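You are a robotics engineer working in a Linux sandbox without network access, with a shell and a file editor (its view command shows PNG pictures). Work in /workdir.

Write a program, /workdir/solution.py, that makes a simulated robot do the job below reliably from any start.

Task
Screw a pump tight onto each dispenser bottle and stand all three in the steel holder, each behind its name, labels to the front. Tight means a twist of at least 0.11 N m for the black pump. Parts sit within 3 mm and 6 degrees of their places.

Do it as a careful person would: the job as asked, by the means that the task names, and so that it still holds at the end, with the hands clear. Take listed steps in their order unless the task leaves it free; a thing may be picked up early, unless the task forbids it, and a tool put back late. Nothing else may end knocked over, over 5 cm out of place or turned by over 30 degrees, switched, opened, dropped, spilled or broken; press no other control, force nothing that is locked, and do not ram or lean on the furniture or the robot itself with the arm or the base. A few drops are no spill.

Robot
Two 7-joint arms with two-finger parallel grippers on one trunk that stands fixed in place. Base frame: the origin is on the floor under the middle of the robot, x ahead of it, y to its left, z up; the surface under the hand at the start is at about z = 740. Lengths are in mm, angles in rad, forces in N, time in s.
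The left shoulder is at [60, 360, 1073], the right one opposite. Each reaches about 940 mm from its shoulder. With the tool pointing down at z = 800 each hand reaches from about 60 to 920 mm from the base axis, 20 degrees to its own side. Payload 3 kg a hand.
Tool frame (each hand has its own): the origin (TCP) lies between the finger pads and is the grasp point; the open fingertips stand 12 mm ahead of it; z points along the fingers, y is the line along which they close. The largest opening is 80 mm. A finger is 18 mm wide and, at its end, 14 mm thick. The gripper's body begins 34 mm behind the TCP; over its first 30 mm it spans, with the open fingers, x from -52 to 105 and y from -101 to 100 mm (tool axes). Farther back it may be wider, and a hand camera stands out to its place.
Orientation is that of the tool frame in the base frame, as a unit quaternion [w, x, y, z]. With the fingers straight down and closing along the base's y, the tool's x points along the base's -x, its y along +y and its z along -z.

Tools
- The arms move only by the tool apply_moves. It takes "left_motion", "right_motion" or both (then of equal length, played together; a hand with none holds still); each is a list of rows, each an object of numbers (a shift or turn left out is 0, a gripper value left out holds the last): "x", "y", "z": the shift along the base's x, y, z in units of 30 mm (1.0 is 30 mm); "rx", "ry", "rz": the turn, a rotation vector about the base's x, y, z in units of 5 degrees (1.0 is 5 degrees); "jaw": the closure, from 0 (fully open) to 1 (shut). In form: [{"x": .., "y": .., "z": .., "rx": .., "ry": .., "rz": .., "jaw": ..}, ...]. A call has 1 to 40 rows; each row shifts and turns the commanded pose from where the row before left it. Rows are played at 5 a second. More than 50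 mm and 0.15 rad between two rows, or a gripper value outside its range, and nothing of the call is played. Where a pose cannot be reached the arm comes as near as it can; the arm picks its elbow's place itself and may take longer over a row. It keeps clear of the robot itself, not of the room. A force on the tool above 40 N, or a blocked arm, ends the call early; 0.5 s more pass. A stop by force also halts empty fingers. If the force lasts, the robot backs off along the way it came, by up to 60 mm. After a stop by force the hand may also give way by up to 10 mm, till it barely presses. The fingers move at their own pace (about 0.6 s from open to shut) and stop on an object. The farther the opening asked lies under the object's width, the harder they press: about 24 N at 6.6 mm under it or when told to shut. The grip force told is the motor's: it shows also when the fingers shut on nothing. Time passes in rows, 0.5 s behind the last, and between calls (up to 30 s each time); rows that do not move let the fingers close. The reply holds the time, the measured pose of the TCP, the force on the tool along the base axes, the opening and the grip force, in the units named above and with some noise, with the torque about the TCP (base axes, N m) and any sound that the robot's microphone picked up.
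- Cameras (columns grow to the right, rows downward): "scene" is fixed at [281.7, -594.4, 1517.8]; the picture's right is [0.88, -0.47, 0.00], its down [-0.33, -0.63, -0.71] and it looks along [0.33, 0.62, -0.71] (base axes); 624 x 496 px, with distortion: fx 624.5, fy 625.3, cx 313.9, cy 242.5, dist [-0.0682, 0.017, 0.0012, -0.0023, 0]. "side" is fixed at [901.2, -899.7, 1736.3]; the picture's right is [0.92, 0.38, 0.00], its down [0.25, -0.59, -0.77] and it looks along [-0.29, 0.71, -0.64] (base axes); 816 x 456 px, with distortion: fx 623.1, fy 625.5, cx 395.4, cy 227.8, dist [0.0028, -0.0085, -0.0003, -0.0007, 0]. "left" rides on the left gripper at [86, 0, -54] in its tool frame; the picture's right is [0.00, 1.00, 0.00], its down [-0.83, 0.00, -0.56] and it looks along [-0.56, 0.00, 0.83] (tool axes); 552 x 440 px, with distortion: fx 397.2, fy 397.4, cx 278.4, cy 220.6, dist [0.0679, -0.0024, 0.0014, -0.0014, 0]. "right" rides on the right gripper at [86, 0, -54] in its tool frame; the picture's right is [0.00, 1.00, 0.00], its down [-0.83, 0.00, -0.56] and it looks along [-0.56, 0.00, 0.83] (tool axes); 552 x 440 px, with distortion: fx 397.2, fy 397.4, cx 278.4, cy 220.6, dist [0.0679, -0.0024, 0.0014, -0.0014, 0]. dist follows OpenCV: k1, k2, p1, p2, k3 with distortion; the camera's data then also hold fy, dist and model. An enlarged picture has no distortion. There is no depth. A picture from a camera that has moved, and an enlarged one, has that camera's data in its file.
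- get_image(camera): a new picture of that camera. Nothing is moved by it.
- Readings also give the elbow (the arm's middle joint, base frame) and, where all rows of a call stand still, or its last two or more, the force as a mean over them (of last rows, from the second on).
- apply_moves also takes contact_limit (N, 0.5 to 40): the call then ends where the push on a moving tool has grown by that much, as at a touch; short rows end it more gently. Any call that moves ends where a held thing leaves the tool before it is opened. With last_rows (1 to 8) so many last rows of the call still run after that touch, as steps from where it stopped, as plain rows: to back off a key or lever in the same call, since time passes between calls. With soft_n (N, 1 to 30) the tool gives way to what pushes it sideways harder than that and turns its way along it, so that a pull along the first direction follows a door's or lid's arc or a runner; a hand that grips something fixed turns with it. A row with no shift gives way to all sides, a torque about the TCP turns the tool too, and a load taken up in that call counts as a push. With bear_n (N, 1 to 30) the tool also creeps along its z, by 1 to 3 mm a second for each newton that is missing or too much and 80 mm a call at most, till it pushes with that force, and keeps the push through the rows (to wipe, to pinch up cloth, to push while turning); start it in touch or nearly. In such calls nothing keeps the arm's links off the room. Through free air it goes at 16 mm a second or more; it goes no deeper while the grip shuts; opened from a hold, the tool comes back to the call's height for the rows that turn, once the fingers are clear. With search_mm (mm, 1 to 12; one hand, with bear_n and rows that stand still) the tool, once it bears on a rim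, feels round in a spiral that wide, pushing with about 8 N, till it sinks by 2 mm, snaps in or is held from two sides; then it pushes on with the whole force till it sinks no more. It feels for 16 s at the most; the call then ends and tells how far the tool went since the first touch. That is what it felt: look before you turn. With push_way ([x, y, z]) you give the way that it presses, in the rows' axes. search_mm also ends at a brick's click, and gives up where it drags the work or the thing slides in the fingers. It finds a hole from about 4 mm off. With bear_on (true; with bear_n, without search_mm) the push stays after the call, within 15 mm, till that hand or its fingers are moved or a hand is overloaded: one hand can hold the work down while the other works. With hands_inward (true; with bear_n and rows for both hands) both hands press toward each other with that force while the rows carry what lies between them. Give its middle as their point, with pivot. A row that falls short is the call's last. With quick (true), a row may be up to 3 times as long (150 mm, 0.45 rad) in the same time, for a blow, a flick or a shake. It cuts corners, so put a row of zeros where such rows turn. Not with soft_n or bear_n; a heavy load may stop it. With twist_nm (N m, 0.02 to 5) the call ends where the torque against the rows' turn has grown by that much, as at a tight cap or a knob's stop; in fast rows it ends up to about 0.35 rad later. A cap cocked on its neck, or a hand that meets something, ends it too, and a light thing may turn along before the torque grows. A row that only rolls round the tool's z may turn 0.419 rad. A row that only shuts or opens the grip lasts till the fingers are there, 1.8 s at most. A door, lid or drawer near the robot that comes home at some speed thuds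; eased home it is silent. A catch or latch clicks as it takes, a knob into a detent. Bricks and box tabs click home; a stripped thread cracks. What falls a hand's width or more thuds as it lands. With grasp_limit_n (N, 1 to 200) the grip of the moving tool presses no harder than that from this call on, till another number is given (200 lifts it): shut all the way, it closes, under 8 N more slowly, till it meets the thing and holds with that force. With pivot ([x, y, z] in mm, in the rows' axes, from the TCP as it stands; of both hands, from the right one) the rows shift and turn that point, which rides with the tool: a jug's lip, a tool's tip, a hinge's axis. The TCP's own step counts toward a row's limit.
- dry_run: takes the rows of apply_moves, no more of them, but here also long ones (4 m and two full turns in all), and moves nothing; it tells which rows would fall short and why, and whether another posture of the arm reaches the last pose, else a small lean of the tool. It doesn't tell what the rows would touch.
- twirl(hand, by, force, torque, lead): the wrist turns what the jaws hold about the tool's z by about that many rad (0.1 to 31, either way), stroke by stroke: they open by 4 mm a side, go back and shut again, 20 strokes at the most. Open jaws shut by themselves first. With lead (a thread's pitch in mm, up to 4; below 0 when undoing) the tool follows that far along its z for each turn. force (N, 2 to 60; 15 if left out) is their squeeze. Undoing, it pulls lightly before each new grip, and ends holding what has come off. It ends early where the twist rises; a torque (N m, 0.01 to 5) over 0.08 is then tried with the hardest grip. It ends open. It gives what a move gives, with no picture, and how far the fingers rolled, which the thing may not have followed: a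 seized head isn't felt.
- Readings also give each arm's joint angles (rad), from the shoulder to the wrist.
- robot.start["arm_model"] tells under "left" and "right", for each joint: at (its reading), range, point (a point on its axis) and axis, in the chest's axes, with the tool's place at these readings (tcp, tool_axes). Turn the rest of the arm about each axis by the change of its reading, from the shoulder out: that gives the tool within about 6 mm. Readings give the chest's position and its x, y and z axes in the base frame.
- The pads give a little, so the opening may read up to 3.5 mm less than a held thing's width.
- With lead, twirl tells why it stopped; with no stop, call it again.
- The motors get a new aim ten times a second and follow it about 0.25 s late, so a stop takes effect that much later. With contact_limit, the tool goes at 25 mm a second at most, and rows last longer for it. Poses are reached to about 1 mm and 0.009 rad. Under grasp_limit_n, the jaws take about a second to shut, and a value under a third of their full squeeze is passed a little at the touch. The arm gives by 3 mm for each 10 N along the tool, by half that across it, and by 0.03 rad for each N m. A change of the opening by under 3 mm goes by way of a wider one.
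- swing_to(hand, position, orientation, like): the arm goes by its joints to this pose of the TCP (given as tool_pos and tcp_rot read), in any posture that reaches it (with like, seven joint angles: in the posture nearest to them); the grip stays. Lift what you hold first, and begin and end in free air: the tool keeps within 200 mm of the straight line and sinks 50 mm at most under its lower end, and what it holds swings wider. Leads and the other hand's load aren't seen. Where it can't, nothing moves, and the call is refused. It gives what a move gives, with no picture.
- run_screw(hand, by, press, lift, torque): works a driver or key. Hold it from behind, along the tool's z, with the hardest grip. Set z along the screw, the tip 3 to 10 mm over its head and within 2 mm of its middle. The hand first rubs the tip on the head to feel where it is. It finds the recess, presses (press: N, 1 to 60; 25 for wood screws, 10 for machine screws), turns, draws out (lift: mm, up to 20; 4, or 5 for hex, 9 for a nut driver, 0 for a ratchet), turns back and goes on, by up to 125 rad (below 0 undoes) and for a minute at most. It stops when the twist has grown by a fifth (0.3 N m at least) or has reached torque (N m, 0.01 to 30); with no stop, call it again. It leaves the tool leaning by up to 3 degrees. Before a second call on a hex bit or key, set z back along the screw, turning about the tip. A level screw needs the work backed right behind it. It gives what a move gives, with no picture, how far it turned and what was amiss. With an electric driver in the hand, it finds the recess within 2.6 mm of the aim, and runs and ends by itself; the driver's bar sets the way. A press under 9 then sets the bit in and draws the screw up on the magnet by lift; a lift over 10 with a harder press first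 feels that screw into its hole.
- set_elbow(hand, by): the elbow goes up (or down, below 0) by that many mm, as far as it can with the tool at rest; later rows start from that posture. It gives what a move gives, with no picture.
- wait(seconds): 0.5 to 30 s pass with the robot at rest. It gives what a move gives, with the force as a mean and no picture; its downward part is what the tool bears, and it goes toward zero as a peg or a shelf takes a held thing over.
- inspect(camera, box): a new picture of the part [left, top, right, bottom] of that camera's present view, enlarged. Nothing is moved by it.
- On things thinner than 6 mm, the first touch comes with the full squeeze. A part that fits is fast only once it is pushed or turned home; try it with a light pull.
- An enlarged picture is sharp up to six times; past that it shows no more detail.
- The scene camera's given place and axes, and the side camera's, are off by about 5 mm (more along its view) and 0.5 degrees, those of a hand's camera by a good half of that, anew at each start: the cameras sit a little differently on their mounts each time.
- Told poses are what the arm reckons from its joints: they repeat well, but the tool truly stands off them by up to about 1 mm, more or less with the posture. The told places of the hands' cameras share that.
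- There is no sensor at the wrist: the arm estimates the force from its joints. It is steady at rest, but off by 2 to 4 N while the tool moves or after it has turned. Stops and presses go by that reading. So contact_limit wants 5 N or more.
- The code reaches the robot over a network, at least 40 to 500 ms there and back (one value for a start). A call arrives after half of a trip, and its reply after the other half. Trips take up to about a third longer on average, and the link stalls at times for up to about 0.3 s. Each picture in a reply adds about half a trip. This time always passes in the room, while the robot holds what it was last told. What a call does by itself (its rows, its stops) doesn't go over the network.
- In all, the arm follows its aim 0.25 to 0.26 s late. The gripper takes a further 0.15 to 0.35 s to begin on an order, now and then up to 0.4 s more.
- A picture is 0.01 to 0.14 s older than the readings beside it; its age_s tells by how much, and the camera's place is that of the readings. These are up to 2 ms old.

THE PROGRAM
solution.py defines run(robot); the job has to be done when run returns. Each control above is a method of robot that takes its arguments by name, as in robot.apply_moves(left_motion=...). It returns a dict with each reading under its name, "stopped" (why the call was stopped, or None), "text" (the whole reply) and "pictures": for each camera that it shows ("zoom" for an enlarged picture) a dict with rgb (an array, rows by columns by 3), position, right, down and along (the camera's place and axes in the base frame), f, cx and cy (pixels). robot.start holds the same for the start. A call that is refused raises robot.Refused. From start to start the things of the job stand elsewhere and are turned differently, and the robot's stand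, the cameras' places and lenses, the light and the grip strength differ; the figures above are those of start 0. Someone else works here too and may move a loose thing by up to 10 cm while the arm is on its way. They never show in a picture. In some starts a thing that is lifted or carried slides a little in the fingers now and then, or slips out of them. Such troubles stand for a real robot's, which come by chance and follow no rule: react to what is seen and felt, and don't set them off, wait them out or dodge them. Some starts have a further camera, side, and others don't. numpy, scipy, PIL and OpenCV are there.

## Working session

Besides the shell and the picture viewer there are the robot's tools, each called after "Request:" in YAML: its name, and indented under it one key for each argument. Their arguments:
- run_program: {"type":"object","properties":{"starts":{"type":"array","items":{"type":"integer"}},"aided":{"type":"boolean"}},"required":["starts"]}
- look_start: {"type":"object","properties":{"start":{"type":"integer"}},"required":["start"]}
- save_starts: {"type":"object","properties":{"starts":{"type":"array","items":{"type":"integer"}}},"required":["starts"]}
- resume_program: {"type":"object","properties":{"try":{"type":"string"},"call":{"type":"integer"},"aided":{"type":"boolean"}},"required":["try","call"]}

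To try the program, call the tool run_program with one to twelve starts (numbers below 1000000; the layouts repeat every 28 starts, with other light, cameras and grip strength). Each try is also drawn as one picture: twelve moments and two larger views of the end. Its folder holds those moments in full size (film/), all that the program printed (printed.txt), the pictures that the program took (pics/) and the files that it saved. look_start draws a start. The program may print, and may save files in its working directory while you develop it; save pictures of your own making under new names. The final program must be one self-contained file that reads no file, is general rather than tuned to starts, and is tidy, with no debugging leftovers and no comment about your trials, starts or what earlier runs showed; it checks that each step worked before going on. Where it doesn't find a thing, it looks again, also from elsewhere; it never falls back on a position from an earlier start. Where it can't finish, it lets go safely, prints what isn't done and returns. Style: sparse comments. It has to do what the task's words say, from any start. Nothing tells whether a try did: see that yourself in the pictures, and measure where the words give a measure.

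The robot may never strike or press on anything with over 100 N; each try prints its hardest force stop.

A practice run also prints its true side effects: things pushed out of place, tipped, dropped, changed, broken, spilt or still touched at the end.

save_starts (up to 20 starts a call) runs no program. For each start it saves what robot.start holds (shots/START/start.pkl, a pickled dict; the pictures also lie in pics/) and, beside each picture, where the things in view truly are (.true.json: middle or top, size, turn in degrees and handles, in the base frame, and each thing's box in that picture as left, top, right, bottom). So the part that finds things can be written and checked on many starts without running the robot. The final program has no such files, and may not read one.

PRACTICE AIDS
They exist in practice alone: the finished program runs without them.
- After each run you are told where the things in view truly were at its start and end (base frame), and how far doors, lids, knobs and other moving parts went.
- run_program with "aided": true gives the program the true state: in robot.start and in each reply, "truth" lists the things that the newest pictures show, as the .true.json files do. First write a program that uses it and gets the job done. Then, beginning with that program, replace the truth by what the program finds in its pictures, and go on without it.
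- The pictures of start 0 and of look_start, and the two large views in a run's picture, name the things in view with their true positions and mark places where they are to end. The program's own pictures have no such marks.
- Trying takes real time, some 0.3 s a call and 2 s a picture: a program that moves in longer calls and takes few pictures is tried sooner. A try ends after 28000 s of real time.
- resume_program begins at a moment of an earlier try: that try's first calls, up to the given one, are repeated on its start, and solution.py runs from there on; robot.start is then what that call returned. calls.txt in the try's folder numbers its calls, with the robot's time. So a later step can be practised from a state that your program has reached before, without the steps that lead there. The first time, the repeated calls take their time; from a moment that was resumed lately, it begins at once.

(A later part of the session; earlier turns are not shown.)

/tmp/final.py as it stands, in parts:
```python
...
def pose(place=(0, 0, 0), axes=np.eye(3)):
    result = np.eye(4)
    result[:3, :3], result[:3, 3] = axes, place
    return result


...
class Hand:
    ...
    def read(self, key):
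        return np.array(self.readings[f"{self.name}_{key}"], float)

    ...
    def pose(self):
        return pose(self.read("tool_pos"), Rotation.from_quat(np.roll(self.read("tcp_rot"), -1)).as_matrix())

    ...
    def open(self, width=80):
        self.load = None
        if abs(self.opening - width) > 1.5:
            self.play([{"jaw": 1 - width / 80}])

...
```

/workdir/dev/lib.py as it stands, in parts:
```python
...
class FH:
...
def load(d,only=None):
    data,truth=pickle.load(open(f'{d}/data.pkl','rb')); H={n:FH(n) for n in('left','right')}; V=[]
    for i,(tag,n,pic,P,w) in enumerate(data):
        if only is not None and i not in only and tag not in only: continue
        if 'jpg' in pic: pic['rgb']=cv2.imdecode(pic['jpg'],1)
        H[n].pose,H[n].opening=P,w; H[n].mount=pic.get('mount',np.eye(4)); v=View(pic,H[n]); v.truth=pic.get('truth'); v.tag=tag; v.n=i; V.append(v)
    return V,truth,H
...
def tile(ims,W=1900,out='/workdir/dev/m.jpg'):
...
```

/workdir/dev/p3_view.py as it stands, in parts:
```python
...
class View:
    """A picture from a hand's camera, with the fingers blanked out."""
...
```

```bash
cd /workdir; cat dev/p4_find.py; cat dev/mk.sh dev/dbg.py dev/trace.py dev/lib.py dev/fake.py
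```

```text
# ---------------------------------------------------------------- finding things

CELL = 2.5
GROUND = np.dstack(np.meshgrid(np.arange(100, 1050, CELL), np.arange(-720, 720, CELL), [0.0]))


def cells(points):
    """The column and the row of GROUND under each point."""
    return np.int32(np.round((points[..., :2] - GROUND[0, 0, :2]) / CELL))


class PlanView:
    @staticmethod
    def project(points):
        return points[:, :2]


def hues(tints):
    """For each tint, whether it is that of each of the KINDS: orange, cream, teal."""
    orange = tints[..., 0] - tints[..., 2] > 0.45
    teal = tints[..., 1] - tints[..., 0] > 0.17
    return np.stack([orange, ~orange & ~teal & (tints.max(-1) > -0.4), teal], -1)


def blackness(tints):
    return np.clip((-0.35 - tints.max(-1)) / 0.3, 0, 1) * ~hues(tints).any(-1)


def dark_share(points, views):
    dark = np.array([blackness(view.tints(points)) for view in views])
    return np.nansum(dark, (0, -1)) / np.maximum(np.isfinite(dark).sum((0, -1)), 1)


def by_hand(views):
    return [[view for view in views if view.hand is hand] for hand in dict.fromkeys(view.hand for view in views)]


def features(views, z):
    """The way that edges run, and small black spots, as if all that is seen lay at one height."""
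    total, seen = 0, 0
    for view in views:
        tints = view.tints(GROUND + z * Z)
        dy, dx = np.gradient(tints, axis=(0, 1))
        power = (dx * dx + dy * dy).sum(2) + 0.04 ** 2
        layer = np.dstack([(dx * dx - dy * dy).sum(2) / power, (2 * dx * dy).sum(2) / power, blackness(tints)])
        total, seen = total + np.nan_to_num(layer), seen + np.isfinite(layer)
    layer = cv2.GaussianBlur(np.float32(total / np.maximum(seen, 1)), (0, 0), 0.7)
    layer[..., 2] = ndimage.white_tophat(layer[..., 2], 19)
    return layer


def search(stencil, resting, views, region, yaws=(0,), count=8):
    """The likeliest poses of a part that rests that way, going by a flat piece of its outline."""
    points, normals = stencil.edges(PlanView, resting)
    points, black = apply(resting, points), apply(resting, stencil.black)
    half = int(np.linalg.norm(points[:, :2], axis=1).max() / CELL) + 2
    found = []
    for own in by_hand(views):
        layer = np.pad(features(own, np.median(points[:, 2])), ((half, half), (half, half), (0, 0)))
        best, best_yaw = np.zeros((2, *GROUND.shape[:2]))
        for yaw in np.multiply(yaws, DEG):
            kernel = np.zeros((2 * half + 1, 2 * half + 1, 3), np.float32)
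            angle = 2 * (bearing(normals.T) + yaw)
            for where, value in ((points, np.column_stack([np.cos(angle), np.sin(angle), 0 * angle])), (black, Z / 2)):
                column, row, _ = np.int32(apply(turn(yaw * Z), where) / CELL + half + 0.5).T
                np.add.at(kernel, (row, column), value / max(len(where), 1))
            score = cv2.matchTemplate(layer, kernel, cv2.TM_CCORR) * region
            best_yaw[score > best] = yaw
            best = np.maximum(best, score)
        peaks = (best == ndimage.maximum_filter(best, 17)) & (best > 0.08)
        ranked = sorted(zip(best[peaks], GROUND[peaks].tolist(), best_yaw[peaks]), reverse=True)
        found += [upright(xy, 0, yaw) @ resting for _, xy, yaw in ranked[:count]]
    return found


def spout_turned(place, views, height=0.0):
    """The pose, turned about its own axis until the spout lies on a dark streak."""
    turned = [place @ turn(angle * DEG * Z) for angle in range(0, 360, 3)]
    spouts = np.array([apply(t, SPOUT_LINE + height * Z) for t in turned])
    scores = sum(view.streaks(spouts, 7.0) for view in views) + 0.03 * dark_share(spouts, views)
    return turned[ndimage.gaussian_filter1d(scores * (spouts[:, -1, 2] > TABLE), 1.0, mode="wrap").argmax()]


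def confirm(shape, guess, views):
    """How well the pictures bear out a part near the guess, and its pose."""
    results = [(0.0, guess)]
    for own in by_hand([view for view in views if view.shows(shape, guess) > 0.25]):
        place = guess
        if len(shape.black):
            place = spout_turned(fit(shape, place, own, SLIDING, (8, 5)), own, THREAD_SEAT * (shape is DISPENSER))
        place = fit(shape, place, own, STANDING if place[2, 2] > 0.8 else lying_freedom(place, 2 * Z), (8, 5, 3, 2))
        scores = sorted([0, 0] + [support(PUMP_TOP if shape is PUMP else shape, place, [view], 1.6) for view in own])
        score = 0.55 * scores[-1] + 0.35 * scores[-2] + 0.1 * scores[-3]
        if len(shape.black):
            score *= min(1, 1.6 * dark_share(apply(place, shape.black), own))
        results.append((score, place))
    return max(results, key=lambda result: result[0])


def ranked(shape, guesses, views):
    return sorted((confirm(shape, guess, views) for guess in guesses), key=lambda result: -result[0])


def kind_of(place, views):
    body = apply(place, lathed((19, 20), (19, 120)))
    tints = np.vstack([view.tints(body) for view in views])
    orange, cream, teal = hues(tints).sum(0) / max(np.isfinite(tints[:, 0]).sum(), 1)
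    shares = (orange, cream / 2, teal)
    return KINDS[np.argmax(shares)] if max(shares) > 0.15 else None


def read_label(bottle, views):
    """How far a bottle's label is turned from the front of its pose, by the ends of the printed name."""
    place, angles = bottle.place, np.arange(720) * DEG / 2
    out = np.column_stack([np.sin(angles), -np.cos(angles), 0 * angles])
    wall = apply(place, BOTTLE_RADIUS * out + np.arange(69, 92, 0.5)[:, None, None] * Z)
    ink, facing = [], []
    for view in views:
        grey = np.log(view.colours(wall).mean(2))
        paper = np.minimum(np.maximum.accumulate(grey), np.maximum.accumulate(grey[::-1])[::-1])
        ink.append((paper - grey).max(0))
        toward = out @ unit(apply(inverse(place), view.camera[:3, 3]) * (1, 1, 0))
        facing.append(np.where(np.isnan(ink[-1]), -1, toward))
    ink = np.nan_to_num(np.choose(np.argmax(facing, 0), ink))
    inked = ink > max(0.1, 0.45 * np.percentile(ink, 92))
    rough = bearing((inked @ np.cos(angles), inked @ np.sin(angles)))
    spread = wrap(angles[inked] - rough)
    name = spread[np.abs(spread) < 66 * DEG]
    if len(name) < max(80, 0.9 * len(spread)) or not 98 * DEG < np.ptp(name) < 118 * DEG:
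        raise Trouble("a label could not be read")
    return wrap(rough + (name.min() + name.max()) / 2)


def read_names(place, view):
    """The kinds that the coloured name plates on the holder's front ask for, or None."""
    shares = []
    for x in HOLDER_HOLES:
        tints = view.tints(apply(place, box_points((x - 32, x + 32), (-36.5, -36.5), (10, 33), 3)))
        shares.append(hues(tints).mean(0))
    order = max(itertools.permutations(range(3)), key=lambda kinds: np.prod(np.choose(kinds, np.transpose(shares))))
    return [KINDS[k] for k in order] if np.choose(order, np.transpose(shares)).min() > 0.3 else None


def lying(radius):
    return shift(z=TABLE + radius) @ turn(90 * DEG * Y)


ON_TABLE = shift(z=TABLE)


class Part:
    def __init__(self, shape, name, place=None):
        self.shape, self.name, self.place = shape, name, place
        self.label, self.turned, self.setbacks = None, 0.0, 0
        self.tight, self.checked = False, False

    @property
    def standing(self):
        return self.place[2, 2] > 0.8

    @property
    def frame(self):
        """Its pose; if it lies, with its x axis down however it is rolled."""
        if self.standing:
            return self.place
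        return self.place @ turn(bearing(-self.place[2]) * Z)

    def rested(self, floor=TABLE):
        """Its pose, made exactly upright or level on a floor."""
        axis = Z if self.standing else unit(self.place[:3, 2] * (1, 1, 0))
        height = 0 if self.standing else COLLAR_RADIUS if self.shape is PUMP else BOTTLE_RADIUS
        return at_height(nudged(self.place, 0, np.cross(self.place[:3, 2], axis)), floor + height)

    def distance(self, points):
        return self.shape.distance(apply(inverse(self.place), points))


class Scene:
    """Where everything is, as last seen."""

    def __init__(self):
        self.holder, self.rack = Part(HOLDER, "holder"), Part(RACK, "rack")
        self.leaflet, self.edge = Part(LEAFLET, "leaflet"), Part(TABLE_EDGE, "table's edge")
        self.bottles, self.pumps, self.names = [Part(BOTTLE, kind) for kind in KINDS], [], None

    @property
    def parts(self):
        every = [self.holder, self.rack, self.leaflet, *self.bottles, *self.pumps]
        return [part for part in every if part.place is not None]

    def inside_edge(self, points):
        return apply(inverse(self.edge.place), points)[..., 1]

    def hole(self, bottle):
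        return self.holder.place @ shift(HOLDER_HOLES[self.names.index(bottle.name)], 0, HOLDER_FLOOR)

    def floor(self, part):
        in_holder = part.standing and self.holder.distance(at_height(part.place, TABLE + 20)[:3, 3]) < 0
        return TABLE + HOLDER_FLOOR * in_holder

    def hooks(self):
        return [self.rack.place @ shift(x, 0, RACK_HEIGHT) for x in RACK_HOLES]

    def room(self, spots, part):
        """How much table round each spot is bare of everything but the part."""
        gaps = [other.distance(spots + z * Z) for other in self.parts if other is not part for z in (2, 15, 170)]
        return np.min(gaps + [self.inside_edge(spots) - 15], 0)

    def free_spots(self, part, room):
        spots = box_points((300, 700), (-400, 400), (TABLE, TABLE), 28)[::2]
        return spots[self.room(spots, part) > room]

    def rack_gap(self, shape, place):
        """How far a part's axis is from the rack, seen from above."""
        axis = apply(place, np.linspace(shape.corners.min(0), shape.corners.max(0)) * Z)
        axis[:, 2] = TABLE + RACK_HEIGHT
        return self.rack.distance(axis).min()

    def relief(self, part, radius):
        """For each cell of GROUND, the top of whatever but the part is within the radius."""
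        tops = np.full(GROUND.shape[:2], TABLE, np.float32)
        for other in self.parts:
            for middle, half, grown in other.shape.solids if other is not part else []:
                corners = apply(other.place, middle + box_points(*[(-1, 1)] * 3) * (half + (grown, grown, 0)))
                block = cv2.fillConvexPoly(0 * tops, cv2.convexHull(cells(corners)), corners[:, 2].max())
                tops = np.maximum(tops, block)
        return cv2.dilate(tops, cv2.getStructuringElement(cv2.MORPH_ELLIPSE, (2 * int(radius / CELL) + 1,) * 2))

    @staticmethod
    def locate(part, stencil, views, region, yaws, sure, count=4):
        """Finds a part where it last was, or else anywhere in the region."""
        last = part.place
        results = [] if last is None else ranked(part.shape, [last @ shift(x) for x in HOLDER_HOLES], views)
        if not results or results[0][0] < sure:
            results += ranked(part.shape, search(stencil, ON_TABLE, views, region, yaws, count), views)
        score, place = max(results, key=lambda result: result[0], default=(0, None))
        if score < 0.35:
            raise Trouble(f"the {part.name} was not found")
        part.place = place @ turn(np.pi * Z) if last is not None and place[:3, 0] @ last[:3, 0] < 0 else place

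    def update(self, views):
        """Finds everything in the views."""
        self.locate(self.holder, HOLDER, views, True, range(0, 180, 3), 0.6)
        if self.leaflet.place is None:
            for own in by_hand(views):
                fit(HOLDER, self.holder.place, own, STANDING, (10, 8, 5, 3, 2, 1.5, 1), doubt=1.0)
            ahead = GROUND[..., 0] - self.holder.place[0, 3]
            self.locate(self.edge, TABLE_EDGE, views, (ahead < -40) & (abs(GROUND[..., 1]) < 50), range(-100, -79), 0)
            self.locate(self.leaflet, LEAFLET_FOOT, views, ahead > 40, range(-120, -59, 2), 0)
        region = (self.inside_edge(GROUND) > 0) & (self.leaflet.distance(GROUND + TABLE * Z) > 0)
        self.locate(self.rack, RACK_TOP, views, region & (self.inside_edge(GROUND) > 45), range(0, 180, 3), 0.7, 14)
        hung = [place for score, place in ranked(PUMP_TOP, self.hooks(), views) if score > 0.25]
        self.find_bottles(views, region)
        self.find_pumps(views, region, hung)

    def find_bottles(self, views, region):
        guesses = (lambda: [bottle.rested(self.floor(bottle)) for bottle in self.bottles if bottle.place is not None],
                   lambda: search(MOUTH, ON_TABLE, views, region),
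                   lambda: search(CROWN, ON_TABLE, views, region),
                   lambda: search(BARE_BODY, lying(BOTTLE_RADIUS), views, region, range(0, 360, 6), 16))
        found = {}
        for guess in guesses:
            for score, place in ranked(BARE_BODY, guess(), views):
                kind = kind_of(place, views) if score > 0.38 else None
                if kind and kind not in found and all(apart(place, other) > 30 for other in found.values()):
                    found[kind] = place
            if len(found) == len(KINDS):
                break
        for bottle in self.bottles:
            last, bottle.place = bottle.place, found.get(bottle.name)
            if bottle.place is not None:
                capped = bottle.tight or dark_share(apply(bottle.place, DISPENSER.black), views) > 0.45
                bottle.shape = DISPENSER if capped else BOTTLE
                bottle.place = confirm(bottle.shape, bottle.rested(self.floor(bottle)), views)[1]
            bottle.checked = bottle.checked and bottle.place is not None and apart(bottle.place, last) < 15

    def find_pumps(self, views, region, places):
        wanted = sum(bottle.shape is BOTTLE for bottle in self.bottles)
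        for view in views:
            view.blank(self.rack.place, RACK_FRAME)
            view.blank_parts(self.bottles)
        guesses = (lambda: [pump.rested() for pump in self.pumps if not pump.standing],
                   lambda: search(FLAT_PUMP, lying(COLLAR_RADIUS), views, region, range(0, 360, 5)))
        for guess in guesses:
            for score, place in ranked(PUMP, guess(), views) if len(places) < wanted else []:
                if score > 0.38 and len(places) < wanted and all(apart(place, other) > 40 for other in places):
                    places.append(place)
        self.pumps = [Part(PUMP, "pump", place) for place in places]

    def missing(self):
        lost = [f"the {bottle.name} bottle" for bottle in self.bottles if bottle.place is None]
        return lost + ["a pump"] * (sum(bottle.shape is BOTTLE for bottle in self.bottles) - len(self.pumps))
cd /workdir; cat dev/p[0-9]_*.py dev/dbg.py dev/trace.py > solution.py; python -m pyflakes solution.py 2>/dev/null; python -c "import solution"

import sys as _sys, pickle as _pickle, time as _time
def T(rd,n): return [t for t in rd['truth'] if n in t['name']]
_DATA=[]; TAG=['']; TRUTH={}
_vi=View.__init__
def _vinit(self,picture,hand):
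    _vi(self,picture,hand); self.n=len(_DATA)
    p={k:v for k,v in picture.items() if k!='rgb'}; p['jpg']=cv2.imencode('.png',picture['rgb'])[1]
    p['mount']=hand.mount; p['truth']=SPY.truth; _DATA.append((TAG[0],hand.name,p,hand.pose,hand.opening))
View.__init__=_vinit
class Spy:
    def __init__(s,r): s._r=r; s.start=r.start; s.Refused=r.Refused; s.n=0; s.t=0; s.truth=[]
    def __getattr__(s,k):
        def f(**a):
            s.n+=1; r=getattr(s._r,k)(**a); s.t=r.get('time_s',s.t)
            s.truth=r.get('truth',[])
            for t in s.truth if 'exp' in globals() else []: TRUTH[(t['name'],tuple(t['centre']))]=t
            x=[x[:160] for x in r['text'].split('\n') if any(w in x for w in('heard','leant','struck','left the','slid'))]
            if r['stopped'] or x: print(f'      #{s.n} t={s.t} {k} stopped:',str(r['stopped'])[:110],x)
            return r
        return f
_run=globals().get('run')
def run(robot):
    global SPY
    so=_sys.stdout; _sys.stdout=open('log.txt','w',buffering=1)
    np.set_printoptions(precision=2,suppress=True,linewidth=200)
    robot=SPY=Spy(robot)
    if 'left' not in robot.start['pictures']:
        robot.start=dict(robot.start)
        robot.start['pictures']={n:robot.get_image(camera=n)['pictures'][n] for n in('left','right')}
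    try:
        if 'exp' in globals():
            rd=dict(robot.start); exp(robot,rd,Hand(robot,'left',rd),Hand(robot,'right',rd))
        else: _run(robot)
    except Exception:
        import traceback; traceback.print_exc(file=_sys.stdout)
    _pickle.dump((_DATA,list(TRUTH.values())),open('data.pkl','wb'))
    _sys.stdout=so

def _f(a):
    if isinstance(a,Hand): return a.name[0].upper()
    if isinstance(a,Part): return a.name[:7]+('*' if a.shape is DISPENSER else '')+(_f(a.place) if a.place is not None else '?')
    if isinstance(a,Grasp): return f'G(z{a.tool[2,3]:.0f} yaw{bearing(a.tool[:,1])/DEG+90:.0f} lean{np.arctan2(a.tool[2,0],-a.tool[2,2])/DEG:.0f})'
    if isinstance(a,np.ndarray) and a.shape==(4,4) and abs(a[2,2])<.1: return f'({a[0,3]:.1f},{a[1,3]:.1f},{a[2,3]:.1f} ax{bearing(a[:,2])/DEG:.1f} roll{bearing(-a[2])/DEG:.0f})'
    if isinstance(a,np.ndarray) and a.shape==(4,4): return f'({a[0,3]:.1f},{a[1,3]:.1f},{a[2,3]:.1f} {yaw_of(a)/DEG:.1f}'+(f' t{np.arccos(min(1,abs(a[2,2])))/DEG:.1f})' if abs(a[2,2])<.99999 else ')')
    if isinstance(a,(list,tuple)): return '['+','.join(_f(x) for x in a)+']' if len(a)<4 else f'[{len(a)}]'
    if isinstance(a,(float,np.floating)): return f'{a:.2f}'
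    if isinstance(a,(str,int,bool,type(None))): return str(a)
    if isinstance(a,np.ndarray) and a.size==1: return f'{a.item():.2f}'
    return '.'
_depth=[0]
def _wrap(cls,name,after=None,pre=True):
    f=getattr(cls,name)
    def g(self,*a,**k):
        ind=' '*_depth[0]
        if pre: print(f'{ind}{name} #{SPY.n} v{len(_DATA)}',*[_f(x) for x in a])
        _depth[0]+=1; t0=_time.process_time()
        try: r=f(self,*a,**k)
        finally: _depth[0]-=1
        if after: print(f'{ind}{name}=>',after(self,r,*a),f'{_time.process_time()-t0:.0f}s' if _time.process_time()-t0>3 else '')
        return r
    setattr(cls,name,g)
def _tr(p):
    c=[t for t in SPY.truth if p.name[:5] in t['name']]
    if not c or p.place is None: return ''
    t=min(c,key=lambda t:np.linalg.norm(t['centre']-p.place[:3,3])); return f"TRUE{[int(x) for x in t['centre']]} {t['yaw']:.0f} t{t['tilt']}"
_sup=support; _last=[0]
def support(*a,**k):
    _last[0]=_sup(*a,**k); return _last[0]
_Ti=Trouble.__init__
def _tinit(s,m): _Ti(s,m); print(f'!! #{SPY.n} v{len(_DATA)} sup {_last[0]:.2f}',m)
Trouble.__init__=_tinit
for n in 'true_up read_holder bring_to_work hang_up steady fetch_pump fit_pump stand let_go lay_handy sweep_out'.split(): _wrap(Job,n)
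_wrap(Scene,'update',lambda s,r,v:f'v{v[0].n}-{v[-1].n} '+' '.join(_f(p) for p in s.parts)+str(s.missing() or ''),False)
_wrap(Job,'plan',lambda s,r,*a:_f(r),False)
_wrap(Job,'sight',lambda s,r,h,p,*a:f'v{len(_DATA)-1} {_f(p)} {_last[0]:.2f} {_tr(p)}',False)
_wrap(Job,'look_round',lambda s,r,h,p:f'v{len(_DATA)-4} {_f(p)} {_last[0]:.2f} {_tr(p)} mount {h.mount[:3,3]}',False)
_wrap(Job,'check_grip',lambda s,r,h,*a:f'#{SPY.n} v{len(_DATA)-1} grip{_f(h.grip)} {_f(h.load)} w{h.opening} {_tr(h.load)}',False)
_wrap(Job,'feed',lambda s,r,h,t,*a:f'#{SPY.n} {_f(h.pose@h.grip)} for {_f(t)}',False)
_sk=Hand.sink
def _sink(s,z,*a):
    r=_sk(s,z,*a)
    if r>3: print(f'    landed #{SPY.n} {r:.1f} at {s.pose[:3,3]}',_tr(s.load))
    return r
Hand.sink=_sink
MOST_STEPS=28
_tw=Job.twist; _tws=[]
def _twist(s):
    r=_tw(s); _tws.append(f'{r:.2f}/{s.right.opening}'); return r
Job.twist=_twist
def _aft(s,r,b,p):
    o=f'#{SPY.n} {r:.2f} {b.turned/DEG:.0f} z{s.right.pose[2,3]:.1f} gf{s.left.read("grip_force")} '+' '.join(_tws[-10:]); _tws.clear(); return o
_wrap(Job,'stroke',_aft,False)
_rl=read_label
def read_label(p,v):
    r=_rl(p,v); print(f'  label {wrap(r+yaw_of(p.place))/DEG:.1f} rel {r/DEG:.1f}'); return r
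_pl=Hand.play
def _play(s,rows,**k):
    r=_pl(s,rows,**k); a,b=difference(s.aim,s.pose)
    if not r and (np.linalg.norm(a)>3 or np.linalg.norm(b)>1.7*DEG): print(f'      off #{SPY.n} {s.name}',a,b/DEG,s.joints)
    return r
Hand.play=_play
import pickle,glob,os,sys,time
for f in sorted(glob.glob('/workdir/dev/p[0-9]_*.py')): exec(compile(open(f).read(),f,'exec'))
np.set_printoptions(precision=2,suppress=True,linewidth=200)
class FH:
    def __init__(s,n): s.name=n; s.mount=np.eye(4)
def load(d,only=None):
    data,truth=pickle.load(open(f'{d}/data.pkl','rb')); H={n:FH(n) for n in('left','right')}; V=[]
    for i,(tag,n,pic,P,w) in enumerate(data):
        if only is not None and i not in only and tag not in only: continue
        if 'jpg' in pic: pic['rgb']=cv2.imdecode(pic['jpg'],1)
        H[n].pose,H[n].opening=P,w; H[n].mount=pic.get('mount',np.eye(4)); v=View(pic,H[n]); v.truth=pic.get('truth'); v.tag=tag; v.n=i; V.append(v)
    return V,truth,H
def img(a): return np.ascontiguousarray(np.clip(np.nan_to_num(a-6),0,255).astype('u1')[...,::-1])
def tt(truth,n): return [t for t in truth if n in t['name']]
def plane(v,Tm,xs,ys,res,grid=10):
    a,b=np.meshgrid(np.arange(*xs,res),np.arange(*ys,res)); im=img(v.colours(apply(Tm,np.stack([a,b,0*a],-1)))); o=im.copy()
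    if grid:
        for g in range(xs[0],xs[1],grid): x=int((g-xs[0])/res); cv2.line(o,(x,0),(x,2000),(0,255,255),1); cv2.putText(im,str(g),(x,10),0,.33,(0,0,255))
        for g in range(ys[0],ys[1],grid): x=int((g-ys[0])/res); cv2.line(o,(0,x),(2000,x),(0,255,255),1); cv2.putText(im,str(g),(0,x),0,.33,(0,0,255))
    return cv2.addWeighted(im,.8,o,.2,0)
def tile(ims,W=1900,out='/workdir/dev/m.jpg'):
    rows=[[]]
    for i in ims:
        if sum(j.shape[1] for j in rows[-1])+i.shape[1]>W: rows.append([])
        rows[-1].append(i)
    R=[]
    W=max(sum(j.shape[1] for j in r) for r in rows)
    for r in rows:
        c=np.zeros((max(i.shape[0] for i in r),W,3),'u1'); x=0
        for i in r: c[:i.shape[0],x:x+i.shape[1]]=i; x+=i.shape[1]
        R.append(c)
    cv2.imwrite(out,np.vstack(R),[cv2.IMWRITE_JPEG_QUALITY,92])

def draw(v,items,k=1,crop=None):
    im=cv2.resize(img(v.image),None,fx=k,fy=k,interpolation=cv2.INTER_CUBIC); U=[]
    for shape,P in items:
        pts,n=shape.edges(v,P); uv=(v.project(apply(P,pts))+.5)*k-.5; U.append(uv)
        for u in uv: cv2.circle(im,tuple(np.int32(np.clip(u,-5000,5000)*16)),10,(0,0,255),-1,cv2.LINE_AA,4)
    if crop:
        U=np.vstack(U); a=np.maximum(U.min(0)-crop,0).astype(int); b=(U.max(0)+crop).astype(int); im=im[a[1]:b[1],a[0]:b[0]]
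    return im
def tpose(t):
    if 'pump' in t['name']: return upright(t['centre'],875,t['yaw']*DEG)@shift(y=11)
    if 'leaf' in t['name']: return upright(t['centre'],740,t['yaw']*DEG)@shift(y=-96)
    return upright(t['centre'],740,t['yaw']*DEG)
def err(a,b): s,r=difference(a,b); return np.r_[s,r/DEG]
def calib(V,tr):
    return fit(HOLDER,tpose(tt(tr,'holder')[0]),[v for v in V if v.tag in('holder','survey')],STANDING,(8,6,4,3,2,1.5,1,1),True)
from lib import *
import json
class Fake:
    class Refused(Exception): pass
    def __init__(s,n):
        s.start=pickle.load(open(f'/workdir/shots/{n}/start.pkl','rb')); s.n=0; s.width=30.5
    def attach(s,job):
        s.job=job; s.cmd={h.name:h.pose for h in job.hands}; s.q={h.name:h.joints for h in job.hands}
    def out(s,n,P):
        return {'stopped':None,f'{n}_tool_pos':P[:3,3],f'{n}_tcp_rot':np.roll(Rotation.from_matrix(P[:3,:3]).as_quat(),1),f'{n}_joint angles':s.q[n]}
    def apply_moves(s,**k):
        s.n+=1; n='left' if 'left_motion' in k else 'right'; h=getattr(s.job,n); extra={}
        P=s.cmd[n]
        for r in k[n+'_motion']:
            v=np.array([r.get(a,0) for a in 'x y z rx ry rz'.split()],float)
            assert np.linalg.norm(v[:3])*30<=50 and np.linalg.norm(v[3:])*5*DEG<=.15
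            if 'jaw' in r: extra[n+'_grip_width']=(s.width if abs(P[2,3]-799)>4 else 51.5) if r['jaw']==1 else 80*(1-r['jaw'])
            if not v.any(): continue
            P=s.cmd[n]=nudged(s.cmd[n],v[:3]*30,v[3:]*5*DEG)
            q,sl=h.arm.solve(P,s.q[n]); s.q[n]=q[0]
            if sl[0]<0: P=(h.arm.links(q)[-1]@h.arm.tool)[0]
        if np.abs(P-s.cmd[n]).max()>6: s.cmd[n]=P
        return {**s.out(n,P),**extra}
    def swing_to(s,hand,position,orientation,like):
        s.n+=1; P=s.cmd[hand]=pose(position,Rotation.from_quat(np.roll(orientation,-1)).as_matrix()); s.q[hand]=np.array(like); return s.out(hand,P)
    def set_elbow(s,hand,by):
        h=getattr(s.job,hand); q,sl=h.arm.natural(s.cmd[hand])
        if sl[0]>0 and abs(q[0,6]-s.q[hand][6])<2: s.q[hand]=q[0]
        return s.out(hand,s.cmd[hand])
def truth_of(n):
    T={}
    for f in glob.glob(f'/workdir/shots/{n}/pics/*.true.json'):
        d=json.load(open(f))
        for t in d if isinstance(d,list) else d['things']: T[t['name'],tuple(t['centre'])]=t
    return list(T.values())
def setup(n,names=KINDS):
    r=Fake(n); job=Job(r); r.attach(job); S=job.scene; tr=truth_of(n)
    S.holder.place=tpose(tt(tr,'holder')[0]); S.rack.place=tpose(tt(tr,'rack')[0])
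    for b in S.bottles: b.place=tpose(tt(tr,b.name)[0])
    for t in tt(tr,'pump'):
        if t['tilt']>45: P=upright(t['centre'],0,(t['yaw']-90)*DEG)@lying(COLLAR_RADIUS)@shift(y=11,z=40)
        else: P=tpose(t)
        S.pumps.append(Part(PUMP,'pump',P))
    L=tt(tr,'leaf'); xs=[p.place[0,3] for p in S.parts]
    S.leaflet.place=tpose(L[0]) if L else upright((max(xs)+130,60),740,-90*DEG)
    S.edge.place=upright((min(min(xs)-70,S.leaflet.place[0,3]-460),0),740,-90*DEG)
    S.names=list(names)
    return job
def why(job,hand,goal=None,q=None,opening=46,ignore=None):
    s=[9]
    if q is None: q,s=hand.arm.natural(goal)
    c,r=hand.arm.outline(q,opening); r=r+8*(r>0); o=job.other(hand); (t,),z=o.arm.outline(o.joints,o.opening)
    b=np.linalg.norm(c[:,:15,None]-t[:15],axis=-1)-r[:15,None]-z[:15]
    d={p.name[:5]:(p.distance(c)-r).min() for p in job.scene.parts if p is not ignore and p is not hand.load}
    d.update(low=(c[...,2]-r).min()-740,stand=(STAND_SIDE-abs(c[:,0,1])).min(),side=(TABLE_SIDE-abs(c[:,:15,1])).min()); d['arm'+str([int(x) for x in np.unravel_index(b.argmin(),b.shape)])]=b.min()
    return f'slack {s[0]:.2f} q{np.atleast_2d(q)[0]} '+' '.join(f'{k}:{v:.0f}' for k,v in d.items() if v<40)
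```

```bash
cd /workdir; for s in 14023 19615 33612; do echo == $s; cat runs/031_start$s/printed.txt | cut -c1-260 | uniq -c | head -20; wc -l runs/031_start$s/calls.txt; ls runs/031_start$s; ls runs/031_start$s/pics | wc -l; done
```

```text
== 14023
      1 Trying again: the right arm did not get through: stopped (right hand): the held thing left the tool; the commanded pose is now the measured one.
      1 Trying again: the pump slipped out of the fingers.
      1 Trying again: the left hand did not get through: stopped in row 7 (left hand): the held thing left the tool; the commanded pose is now the measured one.
      8 Trying again: the conditioner is not where it was.
      1 Not done: the conditioner bottle has no tight pump and is not in the holder.
841 runs/031_start14023/calls.txt
calls.txt
film
film.png
pics
printed.txt
solution.py
450
== 19615
      1 Trying again: the right hand did not get through: it fell short.
     53 Trying again: there is no free way for the right hand.
      1 Not done: the conditioner bottle has no tight pump and is not in the holder.
858 runs/031_start19615/calls.txt
calls.txt
film
film.png
pics
printed.txt
solution.py
254
== 33612
      1 Trying again: the right hand did not get through: stopped in row 6 (right hand): the held thing left the tool; the commanded pose is now the measured one.
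      1 Trying again: the right arm did not get through: stopped (right hand): the held thing left the tool; the commanded pose is now the measured one.
      7 Trying again: no pump was found.
      1 Not done: the shower gel bottle has no tight pump and is not in the holder.
839 runs/031_start33612/calls.txt
calls.txt
film
film.png
pics
printed.txt
solution.py
510
```

View /workdir/runs/031_start14023/film.png

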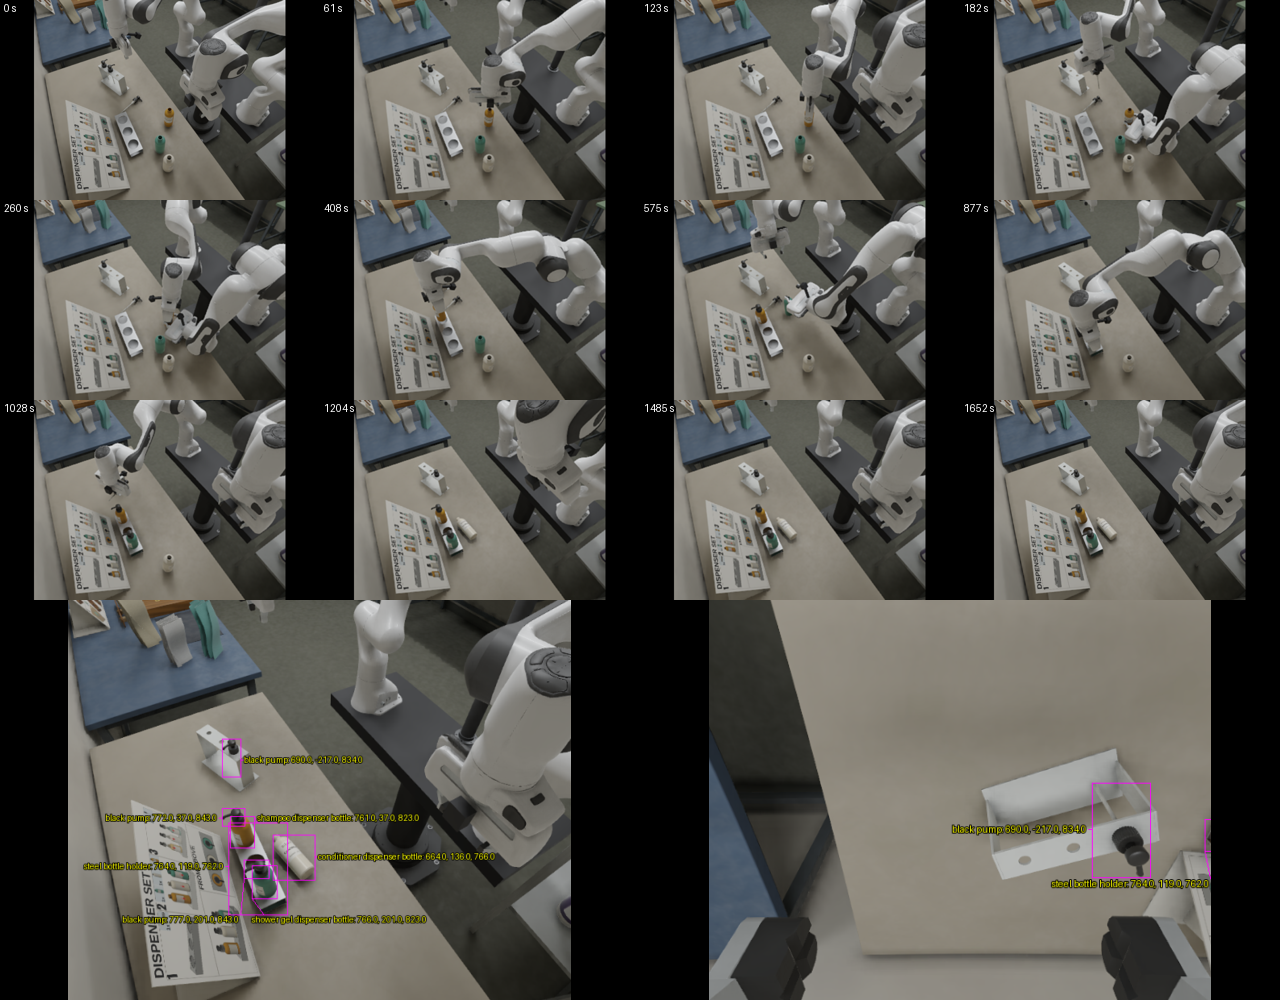

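```bash
cd /workdir; tail -70 runs/031_start14023/calls.txt | cut -c1-150; ls runs/031_start14023/pics | grep zoom | grep png | tail -12
```

```text
772 1518.5 s inspect
773 1520.5 s apply_moves
774 1522.9 s swing_to
775 1523.9 s apply_moves
776 1526.0 s swing_to
777 1526.3 s get_image
778 1528.2 s swing_to
779 1528.5 s get_image
780 1531.2 s swing_to
781 1531.5 s get_image
782 1533.7 s swing_to
783 1534.0 s get_image
784 1536.6 s swing_to
785 1538.7 s swing_to
786 1539.0 s get_image
787 1540.7 s swing_to
788 1541.0 s get_image
789 1543.0 s swing_to
790 1543.3 s get_image
791 1544.8 s swing_to
792 1545.2 s get_image
793 1547.8 s swing_to
794 1567.1 s swing_to
795 1568.5 s apply_moves
796 1568.8 s inspect
797 1570.8 s apply_moves
798 1573.6 s swing_to
799 1574.6 s apply_moves
800 1577.5 s swing_to
801 1577.8 s get_image
802 1579.7 s swing_to
803 1580.0 s get_image
804 1582.0 s swing_to
805 1582.3 s get_image
806 1584.5 s swing_to
807 1584.8 s get_image
808 1587.5 s swing_to
809 1589.5 s swing_to
810 1589.8 s get_image
811 1591.6 s swing_to
812 1591.9 s get_image
813 1594.5 s swing_to
814 1594.8 s get_image
815 1597.1 s swing_to
816 1597.5 s get_image
817 1600.2 s swing_to
818 1618.1 s swing_to
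819 1619.5 s apply_moves
820 1619.8 s inspect
821 1621.8 s apply_moves
822 1625.4 s swing_to
823 1627.2 s apply_moves
824 1629.3 s swing_to
825 1629.5 s get_image
826 1631.3 s swing_to
827 1631.6 s get_image
828 1633.5 s swing_to
829 1633.8 s get_image
830 1635.3 s swing_to
831 1635.6 s get_image
832 1638.3 s swing_to
833 1640.4 s swing_to
834 1640.7 s get_image
835 1642.4 s swing_to
836 1642.7 s get_image
837 1645.4 s swing_to
838 1645.7 s get_image
839 1648.0 s swing_to
840 1648.3 s get_image
841 1651.7 s swing_to
581_zoom.png
622_zoom.png
633_zoom.png
667_zoom.png
705_zoom.png
731_zoom.png
756_zoom.png
781_zoom.png
805_zoom.png
830_zoom.png
855_zoom.png
879_zoom.png
```

```bash
cd /workdir/dev; cat > t.py <<'E'
from lib import *
d='/workdir/runs/031_start14023/pics/'
fs=sorted(glob.glob(d+'*zoom.png'))[-8:]
tile([cv2.resize(cv2.imread(f),(460,366)) for f in fs])
print(cv2.imread(fs[0]).shape, open(fs[0][:-3]+'json').read())
E
python t.py
```

```text
(443, 552, 3) {"position": [688.9, -272.4, 1025.4], "right": [-0.9897, -0.143, 0.0004], "down": [-0.1321, 0.9153, 0.3806], "along": [-0.0548, 0.3766, -0.9247], "f": 650.8, "cx": 275.3, "cy": 187.5, "age_s": 0.048}
```

View /workdir/dev/m.jpg

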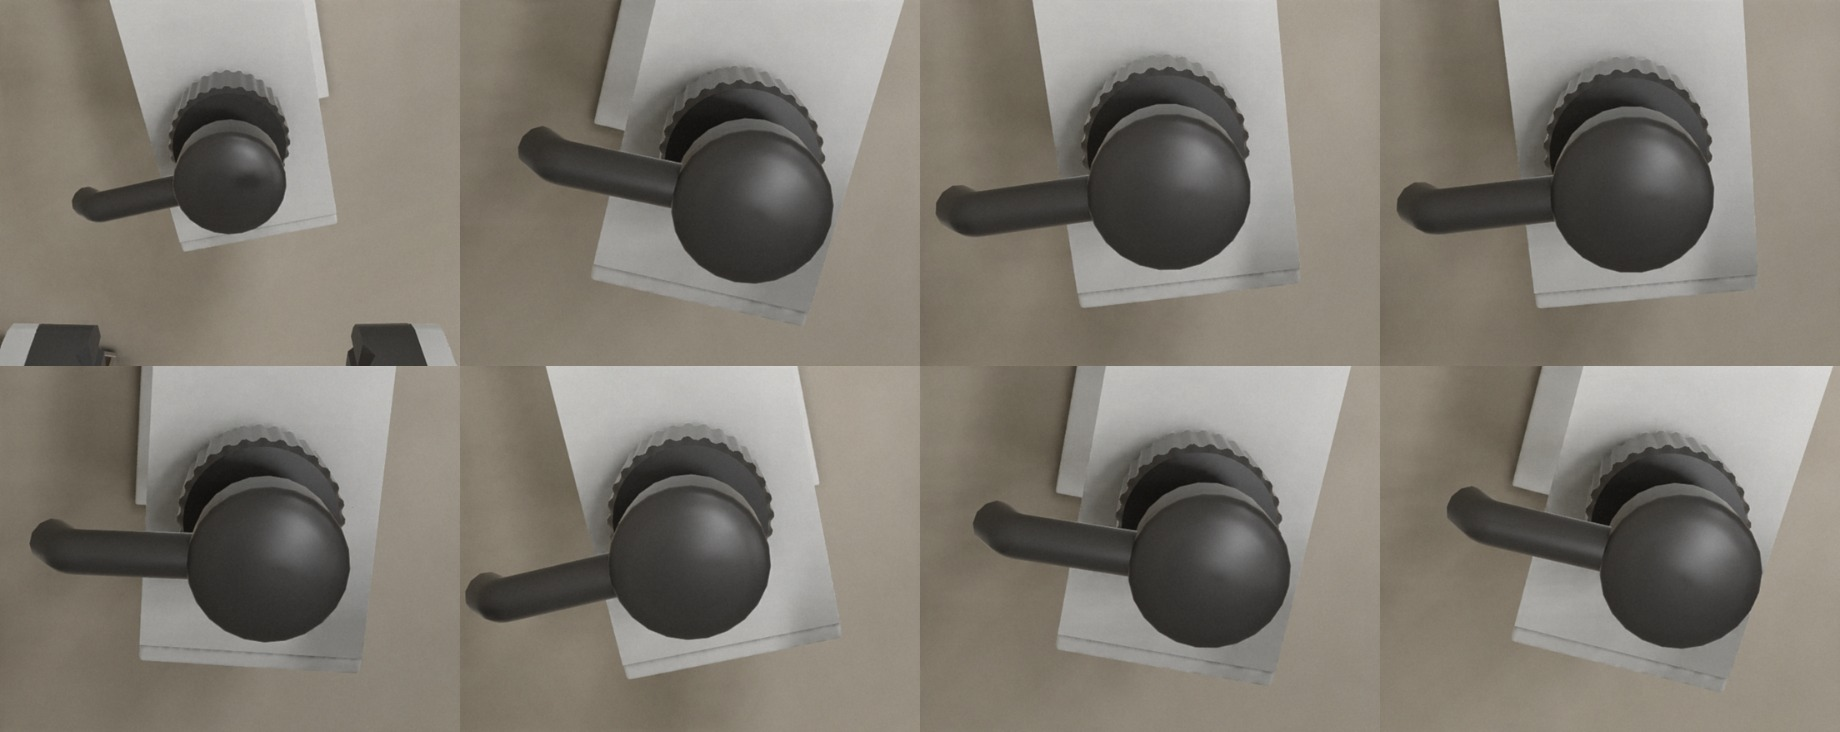

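```bash
cd /workdir/dev; cat >> lib.py <<'E'
import json
def load_pics(d,lo,hi,H=None):
    H=H or {n:FH(n) for n in('left','right')}; V=[]
    cam=pose((86,0,-54),Rotation.from_matrix(np.array([[0,1,0],[-.83,0,-.56],[-.56,0,.83]]).T).as_matrix())
    for f in sorted(glob.glob(f'{d}/pics/*.png'),key=lambda f:int(os.path.basename(f).split('_')[0])):
        k,n=os.path.basename(f)[:-4].split('_')[:2]
        if not lo<=int(k)<=hi or n not in H: continue
        p=json.load(open(f[:-3]+'json')); p['rgb']=cv2.imread(f)[...,::-1]
        told=pose(p['position'],Rotation.from_matrix(np.column_stack([p[a] for a in('right','down','along')])).as_matrix())
        H[n].pose,H[n].opening=told@inverse(cam),80; v=View(p,H[n]); v.n=int(k); V.append(v)
    return V,H
E
ls ../runs/031_start14023/pics | grep png | sed -n '1,30p;190,230p' | tr '\n' ' '; cat ../runs/031_start14023/pics/$(ls ../runs/031_start14023/pics | grep left.json | tail -1)
```

```text
000_left.png 000_right.png 000_scene.png 000_side.png 003_left.png 006_left.png 008_left.png 011_left.png 015_right.png 017_right.png 020_right.png 022_right.png 027_zoom.png 029_zoom.png 032_zoom.png 034_zoom.png 039_zoom.png 041_zoom.png 044_zoom.png 046_zoom.png 050_left.png 054_zoom.png 057_zoom.png 059_zoom.png 062_zoom.png 067_zoom.png 079_zoom.png 085_zoom.png 099_right.png 123_zoom.png 805_zoom.png 810_left.png 812_left.png 814_left.png 816_left.png 820_right.png 822_right.png 824_right.png 826_right.png 830_zoom.png 835_left.png 837_left.png 839_left.png 841_left.png 844_right.png 846_right.png 848_right.png 850_right.png 855_zoom.png 860_left.png 862_left.png 864_left.png 866_left.png 869_right.png 871_right.png 873_right.png 875_right.png 879_zoom.png 884_left.png 886_left.png 888_left.png 890_left.png 893_right.png 895_right.png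 897_right.png 899_right.png {"position": [426.1, 79.4, 1356.0], "right": [-0.0015, 1.0, 0.0007], "down": [0.9889, 0.0015, 0.1482], "along": [0.1482, 0.001, -0.9889], "f": 397.2, "cx": 278.4, "cy": 220.6, "fy": 397.4, "dist": [0.0679, -0.0024, 0.0014, -0.0014, 0], "model": "radial", "age_s": 0.042}
```

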